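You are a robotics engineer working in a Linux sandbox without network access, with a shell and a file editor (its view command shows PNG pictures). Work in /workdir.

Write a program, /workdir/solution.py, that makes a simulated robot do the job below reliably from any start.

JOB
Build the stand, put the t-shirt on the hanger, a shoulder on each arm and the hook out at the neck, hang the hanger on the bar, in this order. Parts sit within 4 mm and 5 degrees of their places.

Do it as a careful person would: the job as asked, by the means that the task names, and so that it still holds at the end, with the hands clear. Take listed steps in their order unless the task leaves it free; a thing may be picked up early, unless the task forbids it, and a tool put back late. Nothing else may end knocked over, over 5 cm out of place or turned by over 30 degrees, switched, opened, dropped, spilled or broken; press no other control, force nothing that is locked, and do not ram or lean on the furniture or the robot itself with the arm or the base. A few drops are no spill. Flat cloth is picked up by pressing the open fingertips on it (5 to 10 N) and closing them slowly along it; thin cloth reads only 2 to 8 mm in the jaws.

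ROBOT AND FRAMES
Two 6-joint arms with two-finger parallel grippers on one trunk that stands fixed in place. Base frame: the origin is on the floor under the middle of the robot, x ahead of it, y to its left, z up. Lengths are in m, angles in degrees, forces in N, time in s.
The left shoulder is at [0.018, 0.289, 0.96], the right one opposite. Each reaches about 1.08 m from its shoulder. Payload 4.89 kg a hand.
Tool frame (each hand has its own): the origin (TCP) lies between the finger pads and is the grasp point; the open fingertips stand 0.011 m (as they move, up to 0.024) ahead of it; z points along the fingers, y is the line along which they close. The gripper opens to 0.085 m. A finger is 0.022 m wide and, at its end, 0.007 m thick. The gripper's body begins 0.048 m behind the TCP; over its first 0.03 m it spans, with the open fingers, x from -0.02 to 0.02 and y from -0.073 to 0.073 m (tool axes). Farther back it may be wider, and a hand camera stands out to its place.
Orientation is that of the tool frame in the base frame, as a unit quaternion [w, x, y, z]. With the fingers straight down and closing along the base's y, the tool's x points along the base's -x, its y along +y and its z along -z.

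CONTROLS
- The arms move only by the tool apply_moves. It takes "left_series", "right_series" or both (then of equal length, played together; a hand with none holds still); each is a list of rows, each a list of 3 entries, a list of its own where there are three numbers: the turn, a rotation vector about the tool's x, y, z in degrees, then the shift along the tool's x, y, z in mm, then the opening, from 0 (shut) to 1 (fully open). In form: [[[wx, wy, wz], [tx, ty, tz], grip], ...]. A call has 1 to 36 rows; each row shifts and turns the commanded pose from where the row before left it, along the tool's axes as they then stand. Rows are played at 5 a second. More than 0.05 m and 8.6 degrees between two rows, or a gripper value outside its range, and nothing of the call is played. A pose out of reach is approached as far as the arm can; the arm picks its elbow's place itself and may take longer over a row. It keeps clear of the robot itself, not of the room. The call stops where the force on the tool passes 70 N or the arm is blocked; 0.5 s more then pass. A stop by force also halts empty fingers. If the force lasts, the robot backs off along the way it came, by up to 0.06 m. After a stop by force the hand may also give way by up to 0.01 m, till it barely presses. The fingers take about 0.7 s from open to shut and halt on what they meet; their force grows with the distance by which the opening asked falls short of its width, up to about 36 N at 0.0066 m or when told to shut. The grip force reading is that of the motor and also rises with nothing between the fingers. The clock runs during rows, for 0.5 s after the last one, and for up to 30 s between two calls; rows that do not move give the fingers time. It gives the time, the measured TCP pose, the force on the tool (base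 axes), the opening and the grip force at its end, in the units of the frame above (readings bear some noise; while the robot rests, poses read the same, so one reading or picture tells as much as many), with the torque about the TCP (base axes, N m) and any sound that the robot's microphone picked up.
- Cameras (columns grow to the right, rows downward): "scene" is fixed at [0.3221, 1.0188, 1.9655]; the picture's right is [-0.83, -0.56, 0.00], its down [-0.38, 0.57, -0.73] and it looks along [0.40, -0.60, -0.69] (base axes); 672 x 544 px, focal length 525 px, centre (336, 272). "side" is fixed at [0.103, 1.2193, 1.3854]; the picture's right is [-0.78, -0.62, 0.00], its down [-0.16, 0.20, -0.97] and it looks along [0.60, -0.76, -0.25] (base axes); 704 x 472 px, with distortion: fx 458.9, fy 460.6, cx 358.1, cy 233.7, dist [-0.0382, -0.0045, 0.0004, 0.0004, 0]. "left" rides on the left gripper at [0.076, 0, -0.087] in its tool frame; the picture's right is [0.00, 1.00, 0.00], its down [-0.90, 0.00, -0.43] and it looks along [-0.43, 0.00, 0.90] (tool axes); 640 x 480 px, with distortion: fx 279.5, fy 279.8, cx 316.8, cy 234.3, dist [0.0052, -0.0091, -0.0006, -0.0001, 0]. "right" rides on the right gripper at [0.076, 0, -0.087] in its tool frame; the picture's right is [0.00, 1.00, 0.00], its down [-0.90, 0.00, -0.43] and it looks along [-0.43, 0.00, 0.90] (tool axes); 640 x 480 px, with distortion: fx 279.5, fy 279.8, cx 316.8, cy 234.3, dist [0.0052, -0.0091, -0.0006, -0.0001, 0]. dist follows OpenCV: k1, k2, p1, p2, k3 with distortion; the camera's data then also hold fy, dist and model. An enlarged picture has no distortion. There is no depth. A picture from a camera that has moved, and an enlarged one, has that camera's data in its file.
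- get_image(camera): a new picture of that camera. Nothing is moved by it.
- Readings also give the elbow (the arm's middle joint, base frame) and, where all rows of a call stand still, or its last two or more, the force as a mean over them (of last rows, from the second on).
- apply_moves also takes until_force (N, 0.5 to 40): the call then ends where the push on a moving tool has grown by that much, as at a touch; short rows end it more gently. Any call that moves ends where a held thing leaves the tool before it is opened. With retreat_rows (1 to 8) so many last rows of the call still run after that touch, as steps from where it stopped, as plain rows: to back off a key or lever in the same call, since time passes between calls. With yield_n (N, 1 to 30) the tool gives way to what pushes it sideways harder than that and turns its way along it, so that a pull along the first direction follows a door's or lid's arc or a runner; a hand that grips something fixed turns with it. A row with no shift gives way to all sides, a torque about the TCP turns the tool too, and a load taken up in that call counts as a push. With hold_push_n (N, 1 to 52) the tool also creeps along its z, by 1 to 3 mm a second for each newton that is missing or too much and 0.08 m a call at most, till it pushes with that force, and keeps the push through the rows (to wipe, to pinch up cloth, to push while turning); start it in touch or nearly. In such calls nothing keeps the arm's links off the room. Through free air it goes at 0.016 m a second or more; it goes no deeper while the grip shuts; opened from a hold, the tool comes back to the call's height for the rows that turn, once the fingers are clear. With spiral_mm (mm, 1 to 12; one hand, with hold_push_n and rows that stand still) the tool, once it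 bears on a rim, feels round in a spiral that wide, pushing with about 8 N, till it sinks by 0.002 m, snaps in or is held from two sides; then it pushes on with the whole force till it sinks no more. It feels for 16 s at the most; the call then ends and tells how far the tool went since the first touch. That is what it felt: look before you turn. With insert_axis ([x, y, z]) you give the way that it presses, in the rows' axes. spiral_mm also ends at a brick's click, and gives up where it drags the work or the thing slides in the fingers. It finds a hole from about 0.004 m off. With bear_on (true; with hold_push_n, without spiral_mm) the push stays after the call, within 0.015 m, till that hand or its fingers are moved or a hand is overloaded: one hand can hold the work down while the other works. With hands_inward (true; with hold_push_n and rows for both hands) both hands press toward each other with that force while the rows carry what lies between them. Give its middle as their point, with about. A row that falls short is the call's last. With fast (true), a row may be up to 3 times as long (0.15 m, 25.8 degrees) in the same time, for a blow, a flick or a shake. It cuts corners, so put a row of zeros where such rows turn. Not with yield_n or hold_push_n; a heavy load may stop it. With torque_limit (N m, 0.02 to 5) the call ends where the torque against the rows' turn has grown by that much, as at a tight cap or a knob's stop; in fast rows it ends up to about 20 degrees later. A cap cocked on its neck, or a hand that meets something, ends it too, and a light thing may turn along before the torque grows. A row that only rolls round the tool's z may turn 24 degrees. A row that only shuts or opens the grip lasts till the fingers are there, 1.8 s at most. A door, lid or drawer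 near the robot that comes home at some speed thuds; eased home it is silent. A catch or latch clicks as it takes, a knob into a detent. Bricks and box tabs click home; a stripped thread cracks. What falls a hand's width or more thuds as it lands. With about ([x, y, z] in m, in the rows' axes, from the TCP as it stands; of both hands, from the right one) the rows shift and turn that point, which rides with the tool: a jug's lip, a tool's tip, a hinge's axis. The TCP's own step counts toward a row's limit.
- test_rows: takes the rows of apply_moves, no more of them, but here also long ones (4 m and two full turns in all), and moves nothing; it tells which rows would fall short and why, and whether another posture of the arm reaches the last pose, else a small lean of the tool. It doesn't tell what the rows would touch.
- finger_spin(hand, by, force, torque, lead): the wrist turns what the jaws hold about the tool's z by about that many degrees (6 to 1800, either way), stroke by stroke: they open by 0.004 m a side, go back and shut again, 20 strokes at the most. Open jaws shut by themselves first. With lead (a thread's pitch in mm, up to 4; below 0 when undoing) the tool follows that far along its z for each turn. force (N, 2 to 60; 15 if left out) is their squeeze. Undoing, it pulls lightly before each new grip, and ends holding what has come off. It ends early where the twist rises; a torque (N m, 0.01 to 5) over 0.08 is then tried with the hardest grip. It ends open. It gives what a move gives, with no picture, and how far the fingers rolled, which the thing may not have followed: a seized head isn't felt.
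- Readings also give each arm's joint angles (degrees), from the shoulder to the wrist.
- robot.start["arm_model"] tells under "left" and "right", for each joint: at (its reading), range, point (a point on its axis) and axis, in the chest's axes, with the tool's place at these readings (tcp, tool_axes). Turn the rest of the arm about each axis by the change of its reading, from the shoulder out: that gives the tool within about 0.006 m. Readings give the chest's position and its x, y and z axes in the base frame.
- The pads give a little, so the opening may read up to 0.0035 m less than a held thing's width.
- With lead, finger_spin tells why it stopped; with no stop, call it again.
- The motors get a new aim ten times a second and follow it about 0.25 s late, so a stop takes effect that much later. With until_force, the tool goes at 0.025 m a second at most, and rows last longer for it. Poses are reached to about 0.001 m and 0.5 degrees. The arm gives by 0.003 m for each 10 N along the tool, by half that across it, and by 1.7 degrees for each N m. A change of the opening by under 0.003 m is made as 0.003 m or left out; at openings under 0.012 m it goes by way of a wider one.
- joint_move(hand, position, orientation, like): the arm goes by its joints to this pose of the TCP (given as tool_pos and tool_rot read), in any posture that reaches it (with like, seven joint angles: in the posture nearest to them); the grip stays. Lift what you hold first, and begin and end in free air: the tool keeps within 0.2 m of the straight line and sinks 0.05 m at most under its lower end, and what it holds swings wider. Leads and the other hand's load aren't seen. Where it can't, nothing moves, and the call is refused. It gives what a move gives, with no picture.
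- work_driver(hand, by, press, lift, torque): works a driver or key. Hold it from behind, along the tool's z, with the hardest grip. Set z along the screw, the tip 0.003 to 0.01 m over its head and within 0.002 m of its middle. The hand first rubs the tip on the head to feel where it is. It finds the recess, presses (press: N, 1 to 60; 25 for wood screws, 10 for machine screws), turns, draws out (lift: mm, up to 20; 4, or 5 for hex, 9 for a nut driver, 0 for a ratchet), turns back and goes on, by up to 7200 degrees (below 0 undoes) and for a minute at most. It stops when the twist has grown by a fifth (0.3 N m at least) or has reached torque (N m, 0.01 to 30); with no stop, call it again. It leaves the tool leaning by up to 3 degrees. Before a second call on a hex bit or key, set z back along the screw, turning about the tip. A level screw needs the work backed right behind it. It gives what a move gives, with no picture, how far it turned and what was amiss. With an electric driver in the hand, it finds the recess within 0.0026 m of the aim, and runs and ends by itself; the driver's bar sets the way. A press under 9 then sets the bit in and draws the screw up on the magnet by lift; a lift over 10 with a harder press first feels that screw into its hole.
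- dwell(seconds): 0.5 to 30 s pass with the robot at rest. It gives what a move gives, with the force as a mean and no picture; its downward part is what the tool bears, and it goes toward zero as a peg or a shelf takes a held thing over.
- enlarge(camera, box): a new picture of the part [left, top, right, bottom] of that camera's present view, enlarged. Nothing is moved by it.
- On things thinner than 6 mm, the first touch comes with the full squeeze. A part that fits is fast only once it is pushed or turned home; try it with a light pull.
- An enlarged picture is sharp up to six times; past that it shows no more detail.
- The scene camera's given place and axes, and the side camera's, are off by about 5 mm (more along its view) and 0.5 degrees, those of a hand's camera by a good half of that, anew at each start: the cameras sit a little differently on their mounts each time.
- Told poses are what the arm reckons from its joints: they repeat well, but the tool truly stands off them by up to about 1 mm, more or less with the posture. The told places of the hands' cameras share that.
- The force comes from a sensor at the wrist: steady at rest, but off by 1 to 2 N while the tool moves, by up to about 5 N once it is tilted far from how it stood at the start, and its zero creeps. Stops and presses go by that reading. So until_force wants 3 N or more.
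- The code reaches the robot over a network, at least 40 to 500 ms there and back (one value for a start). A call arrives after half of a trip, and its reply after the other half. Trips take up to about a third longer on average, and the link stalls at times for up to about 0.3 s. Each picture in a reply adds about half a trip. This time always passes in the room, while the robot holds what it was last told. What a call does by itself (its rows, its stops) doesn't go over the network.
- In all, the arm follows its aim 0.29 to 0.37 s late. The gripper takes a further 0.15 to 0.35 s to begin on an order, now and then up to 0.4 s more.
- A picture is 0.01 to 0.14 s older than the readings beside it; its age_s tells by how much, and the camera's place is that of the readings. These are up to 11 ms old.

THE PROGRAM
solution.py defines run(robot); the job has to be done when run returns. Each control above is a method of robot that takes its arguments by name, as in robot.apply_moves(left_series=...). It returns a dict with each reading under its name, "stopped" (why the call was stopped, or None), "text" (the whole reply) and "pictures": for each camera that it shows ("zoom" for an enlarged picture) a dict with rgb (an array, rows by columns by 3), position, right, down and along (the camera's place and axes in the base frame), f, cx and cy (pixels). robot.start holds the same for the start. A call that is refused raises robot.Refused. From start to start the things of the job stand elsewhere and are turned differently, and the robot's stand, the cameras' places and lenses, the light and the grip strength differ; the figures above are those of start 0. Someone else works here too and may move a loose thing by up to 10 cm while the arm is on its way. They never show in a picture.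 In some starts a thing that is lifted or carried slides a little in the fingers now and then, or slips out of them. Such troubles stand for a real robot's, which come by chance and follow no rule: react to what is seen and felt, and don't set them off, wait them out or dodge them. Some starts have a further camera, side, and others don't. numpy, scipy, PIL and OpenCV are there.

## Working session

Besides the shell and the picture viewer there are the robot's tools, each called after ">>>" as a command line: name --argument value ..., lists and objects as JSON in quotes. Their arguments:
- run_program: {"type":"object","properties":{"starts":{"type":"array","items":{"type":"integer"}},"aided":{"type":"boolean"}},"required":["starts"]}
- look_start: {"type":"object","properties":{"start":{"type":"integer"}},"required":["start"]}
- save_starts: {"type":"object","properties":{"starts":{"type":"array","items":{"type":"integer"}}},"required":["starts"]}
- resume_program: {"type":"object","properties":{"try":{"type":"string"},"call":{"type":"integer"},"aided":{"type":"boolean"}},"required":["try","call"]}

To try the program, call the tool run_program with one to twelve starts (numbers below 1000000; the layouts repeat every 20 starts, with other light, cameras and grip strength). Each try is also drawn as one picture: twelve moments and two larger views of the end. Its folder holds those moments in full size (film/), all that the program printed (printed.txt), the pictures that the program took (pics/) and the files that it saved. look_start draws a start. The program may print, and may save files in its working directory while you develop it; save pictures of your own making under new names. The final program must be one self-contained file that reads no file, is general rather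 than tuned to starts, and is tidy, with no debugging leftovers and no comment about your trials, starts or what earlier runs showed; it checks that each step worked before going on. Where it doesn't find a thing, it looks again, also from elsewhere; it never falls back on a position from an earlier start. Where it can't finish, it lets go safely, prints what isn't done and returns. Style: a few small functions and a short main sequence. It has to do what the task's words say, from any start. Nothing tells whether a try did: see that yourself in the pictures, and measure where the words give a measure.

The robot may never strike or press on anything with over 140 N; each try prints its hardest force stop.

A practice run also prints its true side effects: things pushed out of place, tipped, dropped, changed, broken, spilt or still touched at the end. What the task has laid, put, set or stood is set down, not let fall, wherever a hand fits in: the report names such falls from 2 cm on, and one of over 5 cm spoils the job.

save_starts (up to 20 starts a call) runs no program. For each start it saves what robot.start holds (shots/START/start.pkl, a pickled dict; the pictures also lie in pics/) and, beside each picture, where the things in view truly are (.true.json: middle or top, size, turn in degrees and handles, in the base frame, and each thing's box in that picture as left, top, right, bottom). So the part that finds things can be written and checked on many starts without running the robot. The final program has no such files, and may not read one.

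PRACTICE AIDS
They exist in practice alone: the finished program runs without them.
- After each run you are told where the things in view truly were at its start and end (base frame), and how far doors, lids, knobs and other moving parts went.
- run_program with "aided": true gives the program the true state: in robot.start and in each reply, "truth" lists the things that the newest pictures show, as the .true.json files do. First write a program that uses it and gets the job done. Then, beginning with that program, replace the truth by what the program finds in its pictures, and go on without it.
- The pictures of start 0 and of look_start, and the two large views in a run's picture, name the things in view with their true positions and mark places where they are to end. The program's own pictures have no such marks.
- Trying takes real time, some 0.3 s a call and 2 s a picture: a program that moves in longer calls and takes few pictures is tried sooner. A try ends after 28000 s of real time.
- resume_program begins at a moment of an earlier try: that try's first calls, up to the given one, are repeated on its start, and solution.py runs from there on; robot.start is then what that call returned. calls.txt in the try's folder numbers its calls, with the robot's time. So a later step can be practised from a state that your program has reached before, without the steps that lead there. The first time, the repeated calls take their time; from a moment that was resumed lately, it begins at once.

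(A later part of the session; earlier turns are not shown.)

```bash
cd /workdir && cat src/c_cam.py src/d_plan.py src/e_parts.py src/f_see.py
```

```text
# ---------------------------------------------------------------- cameras

LENS = np.array([0.076, 0.0, -0.087])


def axes_of(pic):
    return np.array([pic['right'], pic['down'], pic['along']], float)


def lens_of(pic):
    K = np.array([[pic['f'], 0, pic['cx']], [0, pic.get('fy', pic['f']), pic['cy']], [0, 0, 1.0]])
    return K, np.array(pic.get('dist', np.zeros(5)), float)


def project(pic, points):
    """Pixel coordinates (pixel centres at whole numbers) of points in the base frame."""
    c = (np.asarray(points, float) - pic['position']) @ axes_of(pic).T
    K, (k1, k2, p1, p2, k3) = lens_of(pic)
    depth = np.maximum(c[..., 2], 1e-4)
    x, y = c[..., 0] / depth, c[..., 1] / depth
    r2 = np.minimum(x * x + y * y, 3.0)
    gain = 1 + r2 * (k1 + r2 * (k2 + r2 * k3))
    u = x * gain + 2 * p1 * x * y + p2 * (r2 + 2 * x * x)
    v = y * gain + p1 * (r2 + 2 * y * y) + 2 * p2 * x * y
    return np.stack([K[0, 0] * u + K[0, 2], K[1, 1] * v + K[1, 2]], -1) - 0.5


def rays(pic, pixels):
    pixels = np.asarray(pixels, float)
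    flat = cv2.undistortPoints(pixels.reshape(-1, 1, 2) + 0.5, *lens_of(pic)).reshape(-1, 2)
    d = np.column_stack([flat, np.ones(len(flat))]) @ axes_of(pic)
    return (d / np.linalg.norm(d, axis=1, keepdims=True)).reshape(pixels.shape[:-1] + (3,))


def on_level(pic, pixels, z):
    d = rays(pic, pixels)
    return pic['position'] + d * ((z - pic['position'][2]) / d[..., 2:])


def camera_at(rig, hand, T):
    R = T[:3, :3]
    return dict(rig.robot.start['pictures'][hand], position=T[:3, 3] + R @ LENS, right=R @ Y,
                down=R @ [-0.903, 0, -0.43], along=R @ [-0.43, 0, 0.903])


def in_view(pic, point):
    """Whether a hand camera shows a point, and not behind the gripper's body."""
    u, v = project(pic, point)
    return bool(25 < u < 615 and 25 < v < 350)


def zoom_on(rig, camera, point, size):
    """Enlarged picture of a field `size` metres wide round a point."""
    pic = camera_at(rig, camera, rig.pose(camera)) if camera in HANDS else rig.robot.start['pictures'][camera]
    full = np.array(pic['rgb'].shape[1::-1])
    half = full / 2 * np.clip(size * pic['f'] / np.linalg.norm(point - pic['position']) / full[0], 1 / 6, 1)
    middle = np.clip(project(pic, point), half, full - half)
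    return rig.picture(camera, np.round(np.r_[middle - half, middle + half]))


def sighting(target, distance, yaw, lean, roll=0, off=5):
    """Tool pose whose camera sees a target along a heading and lean, `off` degrees aside of the fingers' line."""
    R = tool(target, yaw, lean, roll)[:3, :3]
    return frame(target - distance * R[:, 2] - R @ turn(Y, off) @ LENS, R @ turn(Y, off))


def clear_of(pic, balls):
    """1 where none of the balls covers the picture."""
    mask = np.ones(pic['rgb'].shape[:2], np.float32)
    for ball in balls:
        towards = ball[:3] - pic['position']
        if towards @ pic['along'] > ball[3]:
            rim = project(pic, ball[:3] + (ball[3] + 0.003) * spokes(towards, 12))
            cv2.fillConvexPoly(mask, np.clip(rim, -9999, 9999).astype(np.int32), 0)
    return mask


# ---------------------------------------------------------------- keeping clear

TABLE = 0.72
ARM_BALLS = ((0, 1, 7, 0.06), (1, 2, 2, 0.065), (2, 3, 8, 0.045), (3, 4, 3, 0.078), (4, 5, 3, 0.055))
HAND_BALLS = np.array([[0, 0, -0.19, 0.045], [0, 0, -0.145, 0.045], [0, 0, -0.105, 0.04], [0.081, 0, -0.098, 0.033],
                       [0.05, 0, -0.125, 0.03], [0, 0, -0.068, 0.022], [0, 0.036, -0.07, 0.024], [0, -0.036, -0.07, 0.024],
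                       [0, 0.058, -0.068, 0.016], [0, -0.058, -0.068, 0.016], [-0.034, 0, -0.098, 0.027]])
TRUNK = np.array([[0, y, z, 0.17] for y in (-0.2, 0, 0.2) for z in (0.75, 0.9)])
NOTHING = np.zeros((0, 4))


def chain(a, b, radius, count=None):
    """Balls (x, y, z, radius) along a line."""
    count = count or int(np.linalg.norm(np.subtract(b, a)) / 0.015) + 2
    return np.column_stack([np.linspace(a, b, count), np.full(count, radius)])


def carried(T, balls):
    return np.column_stack([balls[:, :3] @ T[:3, :3].T + T[:3, 3], balls[:, 3]])


def finger_balls(gap):
    return np.array([[0, s * (gap / 2 + y), z, r] for s in (1, -1)
                     for y, z, r in ((0.003, 0.008, 0.011), (0.005, -0.012, 0.012), (0.015, -0.038, 0.016))])


def arm_balls(hand, q, gap, load):
    T, p = links(hand, q)
    own = carried(T, np.vstack([HAND_BALLS, finger_balls(gap), load]))
    return np.vstack([chain(p[a], p[b], r, n) for a, b, n, r in ARM_BALLS] + [own])


def distances(balls, others):
    """For each ball, the free distance to the nearest of the others."""
    if not len(others):
        return np.ones(len(balls))
    return (cdist(balls[:, :3], others[:, :3]) - others[:, 3]).min(1) - balls[:, 3]


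def load_of(rig, hand):
    return rig.held[hand].balls() if rig.held[hand] else NOTHING


def outward(hand, point):
    """The heading from a shoulder to a point."""
    return yaw_of(point - SHOULDER * [1, SIDE[hand], 1])


class Room:
    """What one arm has to keep clear of: the table, the things on it and the other arm."""

    def __init__(self, rig, hand, gap=None, load=None, beside=None, without=()):
        other = OTHER[hand]
        self.hand = hand
        self.gap = rig.gap(hand) if gap is None else gap
        self.load = load_of(rig, hand) if load is None else load
        self.things = np.vstack([NOTHING] + [balls for name, balls in rig.fixed.items() if name not in without]
                                + [part.balls() for part in rig.loose if part not in without])
        self.arm = arm_balls(other, rig.joints(other), rig.gap(other), load_of(rig, other)) if beside is None else beside

    def clearances(self, q):
        balls = arm_balls(self.hand, q, self.gap, self.load)
        return np.array([balls[:, 2] - balls[:, 3] - TABLE, distances(balls, self.things), distances(balls, self.arm),
                         np.r_[np.ones(12), distances(balls[12:], TRUNK)]])

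    def ease(self, *poses):
        """1 where all poses are reached with room to spare, below 0 where one is not reached or collides."""
        worst = 1.0
        for T in poses:
            q = joints_for(self.hand, T)
            worst = min(worst, slack(q) / 15)
            if worst < 0:
                break
            worst = min(worst, (self.clearances(q).min(1) / [0.003, 0.005, 0.008, 0.03]).min())
        return worst


def route(room, start, goal):
    """Joint angles along a free way between two postures."""
    need = np.minimum(np.array([[0.11], [0.035], [0.05], [0.04]]), np.minimum(room.clearances(start), room.clearances(goal)))
    need -= np.clip(need / 4, 0.002, 0.01)
    least = min(slack(start), slack(goal), 1) - 1

    def between(a, b):
        return np.linspace(a, b, int(np.abs(b - a).max() / 1.5) + 2)[1:]

    def free(a, b):
        way = between(a, b)
        return all(slack(q) > least and (room.clearances(q) > need).all() for q in np.vstack([way[::-6], way]))

    random = np.random.default_rng(0)
    low, high = LIMITS[:, 0] + 5, LIMITS[:, 1] - 5
    low[2], low[4], high[4] = 15, 25, 155
    trees = [[start]], [[goal]]
    for attempt in range(1500):
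        mine, theirs = trees[attempt % 2], trees[1 - attempt % 2]
        branch = mine[random.integers(len(mine)) if attempt > 200 else 0]
        if attempt:
            via = branch[-1] + random.uniform(0, 0.7) * (theirs[0][0] - branch[-1])
            via = np.clip(via + random.normal(size=6) * min(4 + attempt / 6, 25), low, high)
            if not free(branch[-1], via):
                continue
            branch = branch + [via]
            mine.append(branch)
        for meeting in sorted(theirs, key=lambda b: np.abs(b[-1] - branch[-1]).sum())[:2]:
            if free(branch[-1], meeting[-1]):
                corners = (branch + meeting[::-1])[::-1 if attempt % 2 else 1]
                return np.vstack([between(a, b) for a, b in zip(corners, corners[1:])])
    raise Failed(f'the {room.hand} arm has no free way')


def travel(rig, hand, goal, opening=None, rest=0):
    """Brings a hand to a pose by a way that keeps clear of everything known."""
    end = joints_for(hand, goal)
    room = Room(rig, hand, gap=None if opening is None else max(rig.gap(hand), opening * SPAN))
    if slack(end) < -8 or room.clearances(end)[:3].min() < -0.03:
        raise Failed(f'the {hand} hand cannot reach {goal[:3, 3].round(2)}')
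    poses = [links(hand, q)[0] for q in route(room, joints_for(hand, rig.pose(hand)), end)]
    path = [rig.pose(hand)]
    for T, following in zip(poses, poses[1:]):
        if steps_between(path[-1], following, 0.049, 8.5) > 1:
            path.append(T)
    stop = rig.go(hand, path[1:] + [goal], step=0.049, swing=8.5, rest=rest, grips=None if opening is None else {hand: opening})
    if stop or np.linalg.norm(rig.pose(hand)[:3, 3] - goal[:3, 3]) > 0.01:
        raise Failed(f'the {hand} hand did not get there: {stop}')


def park(rig, hand):
    home = tool([0.5, 0.5 * SIDE[hand], 1.12], 0, 20)
    if rig.held[hand] and rig.held[hand].kind == 'bar':
        home = frame([0.62, 0.45 * SIDE[hand], 1.3], rig.pose(hand)[:3, :3])
    if np.linalg.norm(rig.pose(hand)[:3, 3] - home[:3, 3]) > 0.02:
        travel(rig, hand, home)


# ---------------------------------------------------------------- the parts

def rod(a, b, radius):
    """A cylinder; plain numbers stand for heights on the part's own axis."""
    return (a * Z if np.isscalar(a) else np.array(a, float)), (b * Z if np.isscalar(b) else np.array(b, float)), radius


def lying(radius, tilt=90):
    return frame([0, 0, radius], turn(Y, tilt))


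# The hanger's wire as (x, z) from the middle of its stem; the hook opens toward x.
HANGER_ARM = [(0, -0.011), (0.048, -0.037), (0.17, -0.087), (0.18, -0.094), (0.183, -0.104), (0.179, -0.115), (0.168, -0.1215)]
HANGER_HOOK = [(0, -0.011), (0, 0.01), (-0.022, 0.042), (-0.0235, 0.054), (-0.018, 0.067), (-0.007, 0.074), (0.005, 0.074),
               (0.016, 0.068), (0.022, 0.056), (0.022, 0.046)]
HANGER_LINES = [[(x, -0.1215) for x in (-0.168, -0.056, 0.056, 0.168)], HANGER_ARM, [(-x, z) for x, z in HANGER_ARM], HANGER_HOOK]

# A part's own frame has its origin in the face that goes on first and z up, as it sits in the stand.
SOLIDS = {
    'tube': [rod(0, 0.335, 0.008)],
    'joiner': [rod(0, 0.076, 0.0125)],
    'hook': [rod(0, 0.014, 0.0135), rod([0.013, 0, 0.004], [0.047, 0, 0.004], 0.0038),
             rod([0.047, 0, 0.004], [0.06, 0, 0.02], 0.0038)],
    'head': [rod(0, 0.043, 0.0125), rod(0.043, 0.072, 0.004)],
    'bar': [rod([-0.186, 0, 0.008], [0.186, 0, 0.008], 0.008), rod([-0.2, 0, 0], [-0.2, 0, 0.016], 0.0135),
            rod([0.2, 0, 0], [0.2, 0, 0.016], 0.0135)],
    'knob': [rod(0, 0.015, 0.0104), rod(0.015, 0.024, 0.0119), rod(0.024, 0.028, 0.0095), rod(0.028, 0.0312, 0.0052)],
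    'hanger': [rod([a[0], 0, a[1]], [b[0], 0, b[1]], 0.0025) for line in HANGER_LINES for a, b in zip(line, line[1:])],
}
# The edges by which a held part's first end is seen.
ENDS = {
    'tube': [rod(0.045, 0, 0.008)],
    'joiner': [rod(0.035, 0, 0.0125)],
    'hook': [rod(0.014, 0, 0.0135), rod(0, 0.014, 0.0135)],
    'head': [rod(0.042, 0, 0.0125), rod(0.0001, 0, 0.0085)],
    'bar': [rod(0.016, 0, 0.0135), rod(0, 0.016, 0.0135)],
    'knob': [rod(0.008, 0, 0.0104), rod(0.0001, 0, 0.004)],
}
RESTS = {
    'tube': [lying(0.008)],
    'bar': [np.eye(4)],
    'joiner': [np.eye(4), lying(0.0125)],
    'hook': [frame([0, 0, 0], turn(Y, 2)), frame([0, 0, 0.0135], turn(X, 90)), frame([0, 0, 0.0135], turn(X, -90)),
             frame([0, 0, 0.018], turn(Y, -8) @ turn(X, 180))],
    'head': [np.eye(4), lying(0.0125)],
    'knob': [lying(0.0104, 85), np.eye(4)],
}
COLOUR = {'joiner': 'black', 'hook': 'pink', 'head': 'white', 'knob': 'pink'}


def placed(T, points):
    return np.asarray(points) @ T[:3, :3].T + T[:3, 3]


def spokes(axis, count):
    u = unit(np.cross(axis, X if abs(unit(axis)[0]) < 0.9 else Y))
    angles = np.linspace(0, 2 * np.pi, count, endpoint=False)[:, None]
    return np.cos(angles) * u + np.sin(angles) * np.cross(unit(axis), u)


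def middle_of(kind, T):
    a, b, _ = SOLIDS[kind][0]
    return placed(T, (a + b) / 2)


class Part:
    """A part with its pose: in the base frame where it lies, in the tool frame while it is held."""

    def __init__(self, kind, pose, score=1.0):
        self.kind, self.pose, self.score = kind, pose, score
        self.middle = middle_of(kind, pose)

    def balls(self):
        return carried(self.pose, np.vstack([chain(a, b, r) for a, b, r in SOLIDS[self.kind]]))


# ---------------------------------------------------------------- reading pictures

WOOD = np.array([1.0, 0.637, 0.44], np.float32)
JOINER_TOP = [rod(0.075, 0.076, 0.0125)]  # seen from above, a joiner's wall mirrors the table


def balanced(pic):
    """The picture with the light's colour and strength taken out, judged by the table's wood."""
    rgb = cv2.GaussianBlur(pic['rgb'].astype(np.float32), (0, 0), 0.7)
    some = rgb[::4, ::4].reshape(-1, 3)
    some = some[(some[:, 0] > 1.35 * some[:, 1]) & (some[:, 1] > 1.25 * some[:, 2]) & (some[:, 0] > 40)]
    return rgb * WOOD / (np.median(some, 0) if len(some) > 200 else 130 * WOOD)


def colours(rgb):
    r, g, b = np.moveaxis(rgb, -1, 0)
    grey, purple = (g > 0.86 * r) & (b > 0.86 * g), (g < 0.86 * r) & (b > 0.96 * g)
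    cloth = purple & (g < 0.68 * r) & (r < 0.95)
    black = (r < 0.42) & ~cloth | (r < 0.6) & grey
    return {'table': (b < 0.96 * g) & (g < 0.86 * r) & ~black, 'black': black, 'grey': grey & (g > 0.4),
            'white': grey & (g > 0.72), 'pink': purple & ~cloth & (r > 0.7), 'cloth': cloth, 'purple': purple,
            'rack': (g > 0.76 * r) & (g < 0.86 * r) & (b < 0.77 * g) & (r > 0.8)}


def sample(image, pixels):
    flat = pixels.reshape(-1, 2).astype(np.float32)
    flat = np.resize(flat, (-(-len(flat) // 1000), 1000, 2))
    values = cv2.remap(image, flat[..., 0], flat[..., 1], cv2.INTER_LINEAR)
    return values.reshape((-1,) + image.shape[2:])[:pixels.size // 2].reshape(pixels.shape[:-1] + image.shape[2:])


class TopView:
    """Pictures redrawn as a map of a level plane: for each colour, the share of them that show it."""

    def __init__(self, pics, centre, half, pixel):
        self.pixel, self.eye = pixel, pics[0]['position']
        self.corner = np.array(centre) - [half[0], half[1], 0]
        grid = self.point(np.stack(np.meshgrid(np.arange(2 * half[1] / pixel), np.arange(2 * half[0] / pixel)), -1))
        self.seen, sums = 0, {}
        for pic in pics:
            pixels = project(pic, grid)
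            clear = sample(pic['clear'], pixels) > 0.99
            self.seen = self.seen + clear
            for name, mask in colours(sample(balanced(pic), pixels)).items():
                sums[name] = sums.get(name, 0) + (mask & clear)
        self.share = {name: (s / np.maximum(self.seen, 1)).astype(np.float32) for name, s in sums.items()}

    def point(self, pixels):
        return self.corner + self.pixel * (np.asarray(pixels)[..., 1:] * X + np.asarray(pixels)[..., :1] * Y)

    def pixels(self, points):
        """Where the first picture's camera sees points on the map."""
        rays_ = points - self.eye
        hits = self.eye + rays_ * (self.corner[2] - self.eye[2]) / rays_[..., 2:]
        return (hits - self.corner)[..., 1::-1] / self.pixel

    def figure(self, colour, strokes, yaws):
        """For each place, the best match of a flat figure of strokes (from, to, width) and its yaw."""
        reach = int(max(np.linalg.norm(end) for s in strokes for end in s[:2]) / self.pixel + 0.04 / self.pixel)
        best, best_yaw = np.zeros((2,) + self.seen.shape)
        for yaw in yaws:
            inner, gap, outer = np.zeros((3, 2 * reach + 1, 2 * reach + 1), np.float32)
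            for a, b, width in strokes:
                ends = np.round((np.array([a, b]) @ turn(Z, yaw)[1::-1, :2].T / self.pixel + reach) * 16).astype(int).tolist()
                for canvas, more in ((inner, 0), (gap, 0.012), (outer, 0.028)):
                    cv2.line(canvas, *ends, 1, max(1, round((width + more) / self.pixel)), shift=4)
            kernel = inner / inner.sum() - (outer - gap) / (outer - gap).sum()
            score = cv2.filter2D(self.share[colour], -1, kernel, borderType=cv2.BORDER_CONSTANT)
            best_yaw[score > best] = yaw
            best = np.maximum(best, score)
        return best, best_yaw

    def peak(self, scores, yaws):
        _, top, _, at = cv2.minMaxLoc(scores)
        return top, frame(self.point(at), turn(Z, yaws[at[::-1]]))

    def strip(self, colour, T, length, width):
        """A colour's share on a millimetre grid along the x axis of T."""
        grid = np.stack(np.meshgrid(np.arange(-width / 2, width / 2 + 5e-4, 0.001), np.arange(-length / 2, length / 2 + 5e-4, 0.001), 0), -1)
        return sample(self.share[colour], (placed(T, grid[:, :, 0, [1, 0, 2]]) - self.corner)[..., 1::-1] / self.pixel)


def rods(view):
    """The tubes and the bar that a map at the rack's height shows."""
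    scores, yaws = view.figure('grey', [((-0.16, 0), (0.16, 0), 0.008)], range(-90, 90, 2))
    places = view.point(np.stack(np.meshgrid(*map(np.arange, scores.shape[::-1])), -1))
    found = []
    while (peak := view.peak(scores, yaws))[0] > 0.72:
        score, T = peak
        local = np.abs((places - T[:3, 3]) @ T[:3, :3])
        scores[(local[..., 0] < 0.3) & (local[..., 1] < 0.025)] = 0
        strip = view.strip('grey', T, 0.6, 0.028)
        runs, _ = ndimage.label(ndimage.uniform_filter1d(strip.sum(1), 7) > 5)
        along = np.flatnonzero(runs == np.bincount(runs[200:400]).argmax())
        slope, side = np.polyfit(along - along.mean(), strip[along] @ np.arange(-14, 15) / (strip[along].sum(1) + 1e-3), 1)
        T = T @ frame([along.mean() / 1000 - 0.3, side / 1000, 0], turn(Z, np.degrees(slope)))
        if view.strip('rack', T, 0.3, 0.05).mean() < 0.01:
            T[:3, 3] += (T[:3, 3] - view.eye) * (T[2, 3] - TABLE - 0.008) / (view.eye[2] - T[2, 3])
        if 315 < len(along) < 355:
            found.append(Part('tube', T @ frame(-0.1675 * X, turn(Y, 90)), score))
        elif 355 <= len(along) < 440:
            found.append(Part('bar', shifted(T, -0.008 * Z), score))
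    return found


def matched(view, blob, corner, solids, T):
    """Shifts a part until its outline has the blob's centre; returns their overlap and the pose."""
    rings = [np.vstack([end + r * spokes(b - a, 14) for end in (a, b)]) for a, b, r in solids]
    middle = (solids[0][0] + solids[0][1]) / 2
    centre = np.array(ndimage.center_of_mass(blob))[::-1]
    T = shifted(T, (view.point(centre + corner) - view.point(view.pixels(placed(T, middle)))) * [1, 1, 0])
    for _ in range(3):
        drawn = np.zeros(blob.shape, np.uint8)
        for ring in rings:
            cv2.fillConvexPoly(drawn, cv2.convexHull(np.round((view.pixels(placed(T, ring)) - corner) * 16).astype(np.int32)), 1, shift=4)
        m = cv2.moments(drawn)
        if not m['m00']:
            return 0.0, T
        off = (centre - [m['m10'] / m['m00'], m['m01'] / m['m00']]) * view.pixel
        T = shifted(T, np.r_[off[::-1], 0] * (view.eye[2] - placed(T, middle)[2]) / (view.eye[2] - view.corner[2]))
    return (blob & (drawn > 0)).sum() / (blob | (drawn > 0)).sum(), T


def small_parts(view):
    """The small parts that a one-picture map shows."""
    found = []
    for colour in sorted(set(COLOUR.values())):
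        grain = np.ones((max(2, round(0.002 / view.pixel)) | 1,) * 2, np.uint8)
        mask = cv2.morphologyEx(view.share[colour], cv2.MORPH_CLOSE, grain) > 0
        labels, _ = ndimage.label(mask)
        for k, box in enumerate(ndimage.find_objects(labels), 1):
            box = tuple(slice(max(s.start - int(0.015 / view.pixel), 0), s.stop + int(0.015 / view.pixel)) for s in box)
            blob = ndimage.binary_fill_holes(labels[box] == k)
            rim = ndimage.binary_dilation(blob, iterations=int(0.005 / view.pixel)) & ~blob
            if not 3e-4 < blob.sum() * view.pixel ** 2 < 4e-3 or view.seen[box][rim].mean() < 0.95 or view.share['table'][box][rim].mean() < 0.4:
                continue

            def attempt(kind, rest, yaw):
                T = frame(view.point([box[1].start, box[0].start]) * [1, 1, 0] + TABLE * Z, turn(Z, yaw)) @ rest
                shapes = [SOLIDS[kind]] + ([JOINER_TOP] if kind == 'joiner' and rest[2, 2] > 0.9 else [])
                return *max((matched(view, blob, [box[1].start, box[0].start], shape, T) for shape in shapes), key=lambda m: m[0]), kind, rest, yaw

            tries = [attempt(kind, rest, yaw) for kind in COLOUR if COLOUR[kind] == colour for rest in RESTS[kind]
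                     for yaw in range(0, 360, 20 if kind == 'hook' or rest[2, 2] < 0.9 else 360)]
            tries = sorted(tries, key=lambda t: -t[0])[:4]
            for step in (7, 3, 1):
                tries = [max([t] + [attempt(*t[2:4], t[4] + s) for s in (-step, step)], key=lambda t: t[0]) for t in tries]
            overlap, T, kind = max(tries, key=lambda t: t[0] + 0.03 * (t[3] is RESTS[t[2]][0]))[:3]
            if overlap > 0.62:
                found.append(Part(kind, T, overlap))
    return found


def outline(eye, T, rims):
    """Points on the edges that cylinders' sides and second ends show to a camera, and the edges' directions there."""
    points, directions = [], []
    for a, b, r in rims:
        a, b = placed(T, [a, b])
        axis, length = unit(b - a), np.linalg.norm(b - a)
        out = spokes(axis, 36)
        shown = ((out @ (eye - b) > 0) & (length > 0.001) | (axis @ (eye - b) > 0)) & (r > 0.003)
        line = np.linspace(a, b, min(int(length / 0.002), 10))
        side = r * unit(np.cross(axis, eye - a))
        points += [b + r * out[shown], line + side, line - side]
        directions += [np.cross(axis, out[shown]), np.tile(axis, (2 * len(line), 1))]
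    return np.vstack(points), np.vstack(directions)


def edge_scores(pic, pixels, along, blur):
    """For rows of outline points, the share that lie on an edge of their own direction."""
    image = cv2.GaussianBlur(np.sqrt(pic['rgb'].astype(np.float32) + 4), (0, 0), blur)
    du, dv = (sample(cv2.Sobel(image, -1, *d) * blur / 8, pixels) for d in ((1, 0), (0, 1)))
    across, askew = (np.linalg.norm(du * a[:, None] + dv * b[:, None], axis=-1) for a, b in ((along[:, 1], -along[:, 0]), along.T))
    edge = np.maximum(across - 1.5 * askew, 0)
    return (edge / (edge + 0.08)).mean(-1)


def lattice(counts, steps):
    return np.stack(np.meshgrid(*(np.arange(-n, n + 1) * s for n, s in zip(counts, steps)), indexing='ij'), -1)


def edge_fit(pic, T, solids, shifts, turns=(), trust=0.01):
    """Moves a model within +-shifts and +-turns (rotation vectors) till it lies on the picture's edges.

    Returns the share of its outline that found an edge, and the pose."""
    ranges = np.array([np.r_[s, 0, 0, 0] for s in shifts] + [np.r_[0, 0, 0, np.radians(t)] for t in turns])
    points, directions = outline(pic['position'], T, solids)
    along = project(pic, points + 0.001 * directions) - project(pic, points)
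    along /= np.linalg.norm(along, axis=1, keepdims=True)

    def seen(tries):
        motions = tries.reshape(-1, len(ranges)) @ ranges
        return project(pic, (points - T[:3, 3]) @ Rotation.from_rotvec(-motions[:, 3:]).as_matrix() + T[:3, 3] + motions[:, None, :3])

    def rate(tries):
        away = (tries[..., :len(shifts)] ** 2).sum(-1)
        return edge_scores(pic, seen(tries), along, max(0.6 * step, 1.5)).reshape(away.shape) - trust * away / (away + 0.1)

    moves = seen(np.eye(len(ranges)) / 10) - project(pic, points)
    spans = 10 * np.abs(moves[..., 0] * along[:, 1] - moves[..., 1] * along[:, 0]).max(1)
    spans = np.clip(spans, 0.1, 600)
    step = next(s for s in np.arange(3, 999, 0.5) if np.prod(2 * (spans // s) + 1) < 9000)
    tries = lattice(spans // step, step / spans)
    scores = rate(tries)
    peaks = scores == ndimage.maximum_filter(scores, 3)
    best = tries[peaks][np.argsort(-scores[peaks])[:8]]
    while step > 0.4:
        step *= 0.7
        tries = best[:, None] + lattice([1] * len(spans), np.minimum(step / spans, 0.5)).reshape(-1, len(spans))
        scores = rate(tries)
        best = tries[np.arange(len(best)), scores.argmax(1)]
    motion = best[scores.max(1).argmax()] @ ranges
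    return scores.max(), frame(T[:3, 3] + motion[:3], Rotation.from_rotvec(motion[3:]).as_matrix() @ T[:3, :3])
```

```bash
cd /workdir && cat src/g_find.py src/h_hold.py
```

```text
# ---------------------------------------------------------------- finding things

SOCKET_TOP, RACK_HEIGHT, HANGER_HEIGHT = 0.782, 0.746, 0.7425
LONG = ('tube', 'bar')
BASE_FIGURE = [((-0.2, 0), (0.2, 0), 0.036), ((-0.2, -0.11), (-0.2, 0.11), 0.036), ((0.2, -0.11), (0.2, 0.11), 0.036)]
PAD_EDGE = np.array([(-10.5, 42.6, -25), (-10.5, 42.6, 9.5), (10.5, 42.6, 9.5), (10.5, 50, 9.5), (10.5, 50, -28), (10.5, 42.6, -28)]) / 1000
OPEN_PADS = [rod(a, b, 0) for line in (PAD_EDGE, PAD_EDGE * [1, -1, 1]) for a, b in zip(line, line[1:])]


def look_at(rig, hand, target, size, views):
    """Goes to the first of the views (arguments of `sighting`) that is reached and unobstructed; takes a picture."""
    room = Room(rig, hand, gap=None if rig.held[hand] else SPAN)
    blockers = np.vstack([room.arm, room.things])

    def rate(T):
        if slack(q := joints_for(hand, T)) < 0:
            return 0
        eye = placed(T, LENS)
        sight = chain(eye, target + 0.06 * unit(eye - target), 0.003)
        return min(room.ease(T), room.clearances(q)[1:3].min() / 0.05, distances(sight, blockers).min() / 0.01)

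    T = choose((sighting(target, *view) for view in views), rate, f'the {hand} camera has no view of {target.round(2)}')
    travel(rig, hand, T, None if rig.held[hand] else 1)
    return zoom_on(rig, hand, target, size)


def from_above(hand, target, distance):
    return [(distance, outward(hand, target) + yaw, lean, 0, off)
            for lean, off in ((0, 5), (12, 5), (25, 10), (38, 10), (50, 15)) for yaw in (0, 30, -30, 60, -60)]


def overview(rig, shift):
    pics = []
    park(rig, 'right')
    for hand in HANDS:
        for y in (0.12, 0.42) * (not rig.held[hand]):
            travel(rig, hand, tool(np.array([0.66, SIDE[hand] * y, 1.1]) + shift), 1)
            pics.append(rig.picture(hand))
        park(rig, hand)
    return pics


def distinct(parts):
    kept = []
    for part in sorted(parts, key=lambda p: -p.score):
        if all(np.linalg.norm(part.middle - other.middle) > 0.03 for other in kept):
            kept.append(part)
    return kept


def is_eye(part, others):
    """Whether what looks like a joiner is one of the bar's dark eyes."""
    eyes = [placed(other.pose, x * X) for other in others if other.kind == 'bar' for x in (-0.2, 0.2)]
    return part.kind == 'joiner' and any(np.linalg.norm((part.middle - eye)[:2]) < 0.06 for eye in eyes)


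def raise_post(rig, hand, top):
    foot = rig.sockets[hand]
    rig.fixed[hand] = chain([*foot[:2], TABLE], [*foot[:2], top], 0.016 + 0.02 * (top - SOCKET_TOP))


def note_base(rig, view):
    score, T = view.peak(*view.figure('white', BASE_FIGURE, range(20, 162, 2)))
    if score < 0.45:
        raise Failed('the base is not in sight')
    rig.fixed['base'] = carried(T, np.vstack([chain([*a, -0.012], [*b, -0.012], 0.017) for a, b, _ in BASE_FIGURE]))
    for hand in HANDS:
        socket = placed(T, [0.2 * SIDE[hand], 0, SOCKET_TOP - T[2, 3]])
        if hand not in rig.sockets or np.linalg.norm(socket - rig.sockets[hand]) > 0.015:
            rig.sockets[hand] = socket
        raise_post(rig, hand, rig.fixed[hand][-1, 2] if hand in rig.fixed else SOCKET_TOP)


def note_hanger(rig, view):
    strokes = [((a[0], -a[2] - 0.03), (b[0], -b[2] - 0.03), 0.004) for a, b, _ in SOLIDS['hanger']]
    score, T = view.peak(*view.figure('pink', strokes, range(0, 360, 3)))
    if score > 0.12:
        rig.loose.append(Part('hanger', T @ frame(-0.03 * Y, turn(X, 90)), score))


def survey(rig, attempt=0):
    """Looks over the table, from elsewhere at each attempt, and notes what lies where."""
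    pics = overview(rig, ([0, 0, 0], [-0.08, -0.1, 0.03], [0.02, 0.1, -0.03])[attempt % 3])
    view = TopView(pics, [0.8, 0, 0.732], (0.45, 0.9), 0.003)
    note_base(rig, view)
    heap = view.point(9 * np.argwhere(ndimage.minimum_filter(view.share['cloth'], 21)[::9, ::9] > 0.6)[:, ::-1])
    rig.fixed['shirt'] = np.column_stack([heap, np.full(len(heap), 0.04)])
    small = [part for pic in pics for part in small_parts(TopView([pic], [*pic['position'][:2], 0.735] + 0.1 * X, (0.3, 0.36), 0.0012))]
    long = [part for pic in pics for part in rods(TopView([pic], [*pic['position'][:2], RACK_HEIGHT] + 0.2 * X, (0.45, 0.45), 0.003))]
    rig.loose = distinct(long + [part for part in small if not is_eye(part, long)])
    note_hanger(rig, TopView(pics, [0.9, 0, HANGER_HEIGHT], (0.4, 0.9), 0.003))
    behind = max([rig.sockets['right'][0] + 0.13] + [part.balls()[:, 0].max() for part in long])
    rig.fixed['sheet'] = np.vstack([chain([behind + x, -0.8, z], [behind + x, 0, z], 0.06, 17) for x, z in ((0.085, 0.77), (0.13, 0.86), (0.18, 0.95))])


def parts_round(rig, pic, spot, reach):
    found = []
    for part in small_parts(TopView([pic], [*spot[:2], 0.735], (reach, reach), reach / 200)):
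        if part.kind == 'joiner' and part.pose[2, 2] > 0.9:
            score, pose = edge_fit(pic, part.pose, [rod(0.06, 0.076, 0.0125)], [0.012 * X, 0.012 * Y])
            part = Part('joiner', pose, score - 0.06)
        if part.score > 0.66 and not is_eye(part, rig.loose):
            found.append(part)
    return found


def inspect(rig, hand, part):
    """Looks at a loose part from close by and notes what lies there now; returns the parts of its kind."""
    spot = part.middle
    if part.kind in LONG:
        yaw = wrap(yaw_of(part.pose[:3, 2 if part.kind == 'tube' else 0]), 180)
        views = [(0.36, yaw, lean, roll, 12) for lean in (0, 10, 20, 30) for roll in (90, -90)]
        found = rods(TopView([look_at(rig, hand, spot, 0.9, views)], [*spot[:2], RACK_HEIGHT], (0.33, 0.33), 0.002))
    else:
        across = sorted((wrap(yaw_of(part.pose[:3, 0]) + side - outward(hand, spot)) for side in (90, -90)), key=abs)
        views = [(0.22, outward(hand, spot) + yaw, 35, yaw, 5) for yaw in across if part.kind == 'hook']
        found = parts_round(rig, look_at(rig, hand, spot, 0.18, views + from_above(hand, spot, 0.22)), spot, 0.1)
        if all(p.kind != part.kind for p in found):
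            found = parts_round(rig, rig.picture(hand), spot, 0.18)
    rig.loose = found + [p for p in rig.loose if p is not part and
                         all(np.linalg.norm(p.middle - q.middle) > (0.09 if p.kind in LONG and q.kind in LONG else 0.04) for q in found)]
    return [p for p in found if p.kind == part.kind]


def calibrate(rig, hand):
    """Finds how the hand's camera sits on its mount, from where it sees the open fingertips."""
    rig.jaws(hand, 1, 1)
    T = rig.pose(hand)
    _, seen = edge_fit(zoom_on(rig, hand, T[:3, 3], 0.16), T, OPEN_PADS, 0.011 * T[:3, :3].T, trust=0)
    rig.mounts[hand] += (T - seen)[:3, 3] @ T[:3, :3]


def crossing(pics, points):
    """The point nearest to the lines of sight from each picture's camera through its point."""
    across = [np.eye(3) - np.outer(d, d) for d in (unit(p - pic['position']) for pic, p in zip(pics, points))]
    return np.linalg.solve(sum(across), sum(a @ p for a, p in zip(across, points)))


def locate(pics, T, solids, play, name):
    """Fits a round thing, within +-play of T, in one or two pictures; returns the pose on which they agree."""
    sights = [unit(T[:3, 3] - pic['position']) for pic in pics]
    first = edge_fit(pics[0], T, solids, np.diag(play), [5 * sights[0]], 0.12)[1]
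    if len(pics) == 1:
        score, found = edge_fit(pics[0], first, solids, [*0.002 * spokes(sights[0], 4)[:2], 0.006 * sights[0]], [2 * sights[0]])
    else:
        ray = first[:3, 3] - pics[0]['position']
        ray /= np.linalg.norm(ray / play)
        T = frame(first[:3, 3] + ray * (ray / play @ ((T - first)[:3, 3] / play)), T[:3, :3])
        second = edge_fit(pics[1], T, solids, [1.2 * ray, 0.003 * unit(np.cross(*sights))], [5 * sights[1]], 0.12)[1]
        T = frame(crossing(pics, [first[:3, 3], second[:3, 3]]), T[:3, :3])
        scores, fine = zip(*(edge_fit(pic, T, solids, 0.004 * spokes(sight, 4)[:2], [5 * sight]) for pic, sight in zip(pics, sights)))
        sideways = np.array([unit(np.cross(sight, T[:3, 2])) for sight in sights])
        lean = np.linalg.solve(sideways.T @ sideways + 0.6 * np.eye(3), sum(s * (s @ P[:3, 2]) for s, P in zip(sideways, fine)))
        score = min(scores)
        found = frame(crossing(pics, [P[:3, 3] for P in fine]), Rotation.from_rotvec(np.cross(T[:3, 2], lean)).as_matrix() @ T[:3, :3])
    if score < 0.42:
        raise Failed(f'the {name} is not seen where it should be')
    return found


# ---------------------------------------------------------------- picking, passing and setting down

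WIDTH = {'tube': 0.016, 'joiner': 0.025, 'hook': 0.027, 'head': 0.025, 'bar': 0.016, 'knob': 0.025, 'hanger': 0.005}
ROUND = ('tube', 'joiner', 'head', 'knob')
MEETING_PLACE = np.array([0.66, 0, 1.12])


def grip(point, yaw, lean, roll=0, short=0.004):
    """A tool pose in a part's frame, with the pads' middle a little short of a point."""
    G = tool(point, yaw, lean, roll)
    return shifted(G, -short * G[:3, 2])


def side_grips(kind, hand):
    """Grips from the side, as they are needed high on a post."""
    if kind == 'tube':
        return [grip(s * Z, 0, lean, roll) for lean, roll in ((60, 0), (75, 0), (90, 0), (75, 180), (90, 180))
                for s in (0.125, 0.145, 0.11, 0.165, 0.185, 0.205, 0.225)]
    if kind == 'hook':
        return [grip([0.033, 0, 0.004], -SIDE[hand] * yaw, 90, -90 * SIDE[hand]) for yaw in (90, 100, 80)]
    if kind == 'bar':
        return [grip([0.16, 0, 0.008], yaw, 90, 90) for yaw in (-100, -110, -120)]
    return [grip({'joiner': 0.055, 'head': 0.015, 'knob': 0.016}[kind] * Z, 0, lean) for lean in (90, 105, 75)]


def top_grips(kind):
    if kind == 'hook':
        return [frame(0.007 * Z, turn(X, over)) @ grip([x, 0, 0.001], yaw, lean)
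                for over in (0, 180) for x in (0, 0.032) for yaw, lean in ((0, 20), (180, -20), (0, 0), (180, 0), (0, 35))]
    if kind == 'bar':
        return [grip([x, 0, 0.008], yaw, lean) for x in (0, 0.04, -0.04) for lean in (0, 20) for yaw in (0, 180)]
    return [grip({'joiner': 0.057, 'head': 0.045, 'knob': 0.02}[kind] * Z, 0, lean)
            for lean in {'tube': (), 'joiner': (40, 50), 'head': (15, 30), 'knob': (45,)}[kind]]


def likenesses(part, hand):
    """The poses in which a part looks the same."""
    poses = [part.pose]
    if part.kind in ('tube', 'joiner'):
        poses.append(part.pose @ frame(SOLIDS[part.kind][0][1], turn(Y, 180) @ turn(Z, 180)))
    if part.kind == 'bar':
        poses.append(part.pose @ frame(0 * Z, turn(Z, 180)))
    if part.kind in ROUND and abs(part.pose[2, 2]) > 0.9:
        foot = min(poses, key=lambda T: T[2, 3])[:3, 3]
        poses = [frame(foot, turn(Z, outward(hand, foot) + yaw)) for yaw in (0, 15, -15, 30, -30, 50, -50, 70, -70, 90, -90)]
    return poses


def above_table(T):
    """A tool pose drawn back along the fingers till their tips clear the table."""
    lack = TABLE + 0.0005 - (T[2, 3] + 0.024 * T[2, 2] - 0.011 * abs(T[2, 0]) - 0.022 * abs(T[2, 1]))
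    return shifted(T, max(lack, 0) * T[:3, 2] / T[2, 2])


def opening_for(kind):
    return (WIDTH[kind] + (0.014 if kind in LONG else 0.022)) / SPAN


def holds(rig, hand):
    """Whether the part is still in the hand; forgets it if not."""
    if rig.held[hand] and rig.gap(hand) < 0.003:
        rig.held[hand] = None
    return bool(rig.held[hand])


def held_pose(rig, hand):
    return rig.pose(hand) @ rig.held[hand].pose


def let_go(rig, hand, away=None):
    rig.jaws(hand, min(1, (rig.gap(hand) + 0.02) / SPAN), 2)
    rig.held[hand] = None
    if away is not None:
        rig.go(hand, shifted(rig.pose(hand), away), step=0.025)


def close_on(rig, hand, kind, T):
    """Shuts the jaws on a part that stands at T."""
    if not 0.003 < rig.jaws(hand, 0, 1) < WIDTH[kind] + 0.004:
        let_go(rig, hand, -0.07 * rig.pose(hand)[:3, 2])
        raise Failed(f'the {hand} hand missed the {kind}')
    if kind in ROUND:
        T = T @ frame(0 * Z, turn(Z, yaw_of(rig.pose(hand)[:3, 2] @ T[:3, :3])))
    rig.held[hand] = Part(kind, np.linalg.inv(rig.pose(hand)) @ T)


def pickups(rig, part, hand):
    """(ease, part pose, grip) of the ways in which a hand can take a part where it lies."""
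    room = Room(rig, hand, gap=opening_for(part.kind) * SPAN, beside=NOTHING, without=[part, 'shirt'])
    for G, P in product(side_grips(part.kind, hand) + top_grips(part.kind), likenesses(part, hand)):
        T = P @ G
        if T[2, 2] < -0.6 and abs(T[2, 1]) < 0.1:
            T = above_table(T)
            if (ease := room.ease(T, shifted(T, 0.08 * Z))) > 0:
                yield ease, P, np.linalg.inv(P) @ T


def pick(rig, hand, part, P, G):
    T = P @ G
    above = shifted(T, 0.08 * (Z - T[2, 1] * T[:3, 1]))
    travel(rig, hand, above, opening_for(part.kind))
    if rig.go(hand, T, step=0.005, options=dict(until_force=6)) and rig.pose(hand)[2, 3] > T[2, 3] + 0.004:
        rig.go(hand, above)
        raise Failed(f'something is in the way to the {part.kind}')
    close_on(rig, hand, part.kind, P)
    rig.loose.remove(part)
    if rig.go(hand, shifted(T, 0.09 * Z), step=0.02) or not holds(rig, hand):
        raise Failed(f'the {part.kind} slipped')


def meetings(rig, giver, kind, G, wanted):
    """(ease, giver's pose, taker's pose) of the ways to pass a part held by grip G to one of the wanted grips."""
    taker = OTHER[giver]
    for G2, b, a in product(wanted, (35, 20, 50, 0), (35, 50, 20, 65) if kind in ROUND else (None,)):
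        if kind == 'tube' and abs(G2[2, 3] - G[2, 3]) < 0.05:
            continue
        spin = -SIDE[taker] * b - yaw_of(G2[:3, 2])
        place = MEETING_PLACE - G2[2, 3] * Z
        over = turn(G2[:3, 2], 180 if G[2, 2] > 0.6 else 0)
        giving = frame(place, turn(Z, spin if a is None else -SIDE[giver] * a) @ over) @ G
        taking = frame(place, turn(Z, spin) @ over) @ G2
        if slack(q := joints_for(giver, giving)) > 8:
            room = Room(rig, taker, gap=0.04, beside=arm_balls(giver, q, WIDTH[kind], NOTHING))
            if (ease := room.ease(taking, shifted(taking, -0.07 * taking[:3, 2]))) > 0:
                yield ease, giving, taking


def take_over(rig, taker, T):
    """The taker grips, at the pose T, the part that the other hand holds."""
    part = rig.held[OTHER[taker]]
    travel(rig, taker, shifted(T, -0.07 * T[:3, 2]), 0.45)
    if not holds(rig, OTHER[taker]) or rig.go(taker, T, step=0.005, options=dict(until_force=8)):
        rig.go(taker, shifted(T, -0.07 * T[:3, 2]))
        raise Failed(f'the {part.kind} is not where the {taker} hand reached for it')
    close_on(rig, taker, part.kind, rig.pose(OTHER[taker]) @ part.pose)


def hand_over(rig, giver, giving, taking):
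    park(rig, OTHER[giver])
    travel(rig, giver, giving)
    take_over(rig, OTHER[giver], taking)
    let_go(rig, giver, -0.08 * giving[:3, 2])
    park(rig, giver)


def set_down(rig, hand):
    """Puts the held part on a free spot of the table that both hands reach."""
    kind, G = rig.held[hand].kind, np.linalg.inv(rig.held[hand].pose)
    park(rig, OTHER[hand])
    room = Room(rig, hand, gap=0.05, load=NOTHING)
    ahead = (rig.sockets['left'][0] + rig.sockets['right'][0]) / 2

    def rate(P):
        balls = Part(kind, P).balls()
        free = min(distances(balls, room.things).min() / 0.06, (balls[:, 0].min() - ahead + 0.3) / 0.02)
        return min(free, room.ease(above_table(P @ G), shifted(P @ G, 0.08 * Z))) if free > 0 else 0

    spots = product(RESTS[kind], (0, 0.06, -0.06, 0.12, -0.12, 0.2, -0.2), (0.22, 0.17, 0.26), (0, 30, -30, 60, -60, 90, -90, 135, -135, 180))
    poses = (frame([ahead - back, y, TABLE], turn(Z, outward(hand, [ahead - back, y, 0]) + yaw)) @ rest for rest, y, back, yaw in spots)
    P = choose((shifted(P, (P[:3, 3] - middle_of(kind, P)) * [1, 1, 0]) for P in poses if (P @ G)[2, 2] < -0.5), rate, f'no room to set the {kind} down')
    travel(rig, hand, shifted(P @ G, 0.08 * Z))
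    rig.go(hand, shifted(P @ G, 0.02 * Z), step=0.02)
    rig.go(hand, shifted(P @ G, -0.01 * Z), step=0.002, options=dict(until_force=4))
    let_go(rig, hand, 0.09 * Z)
    rig.loose.append(Part(kind, P))
```

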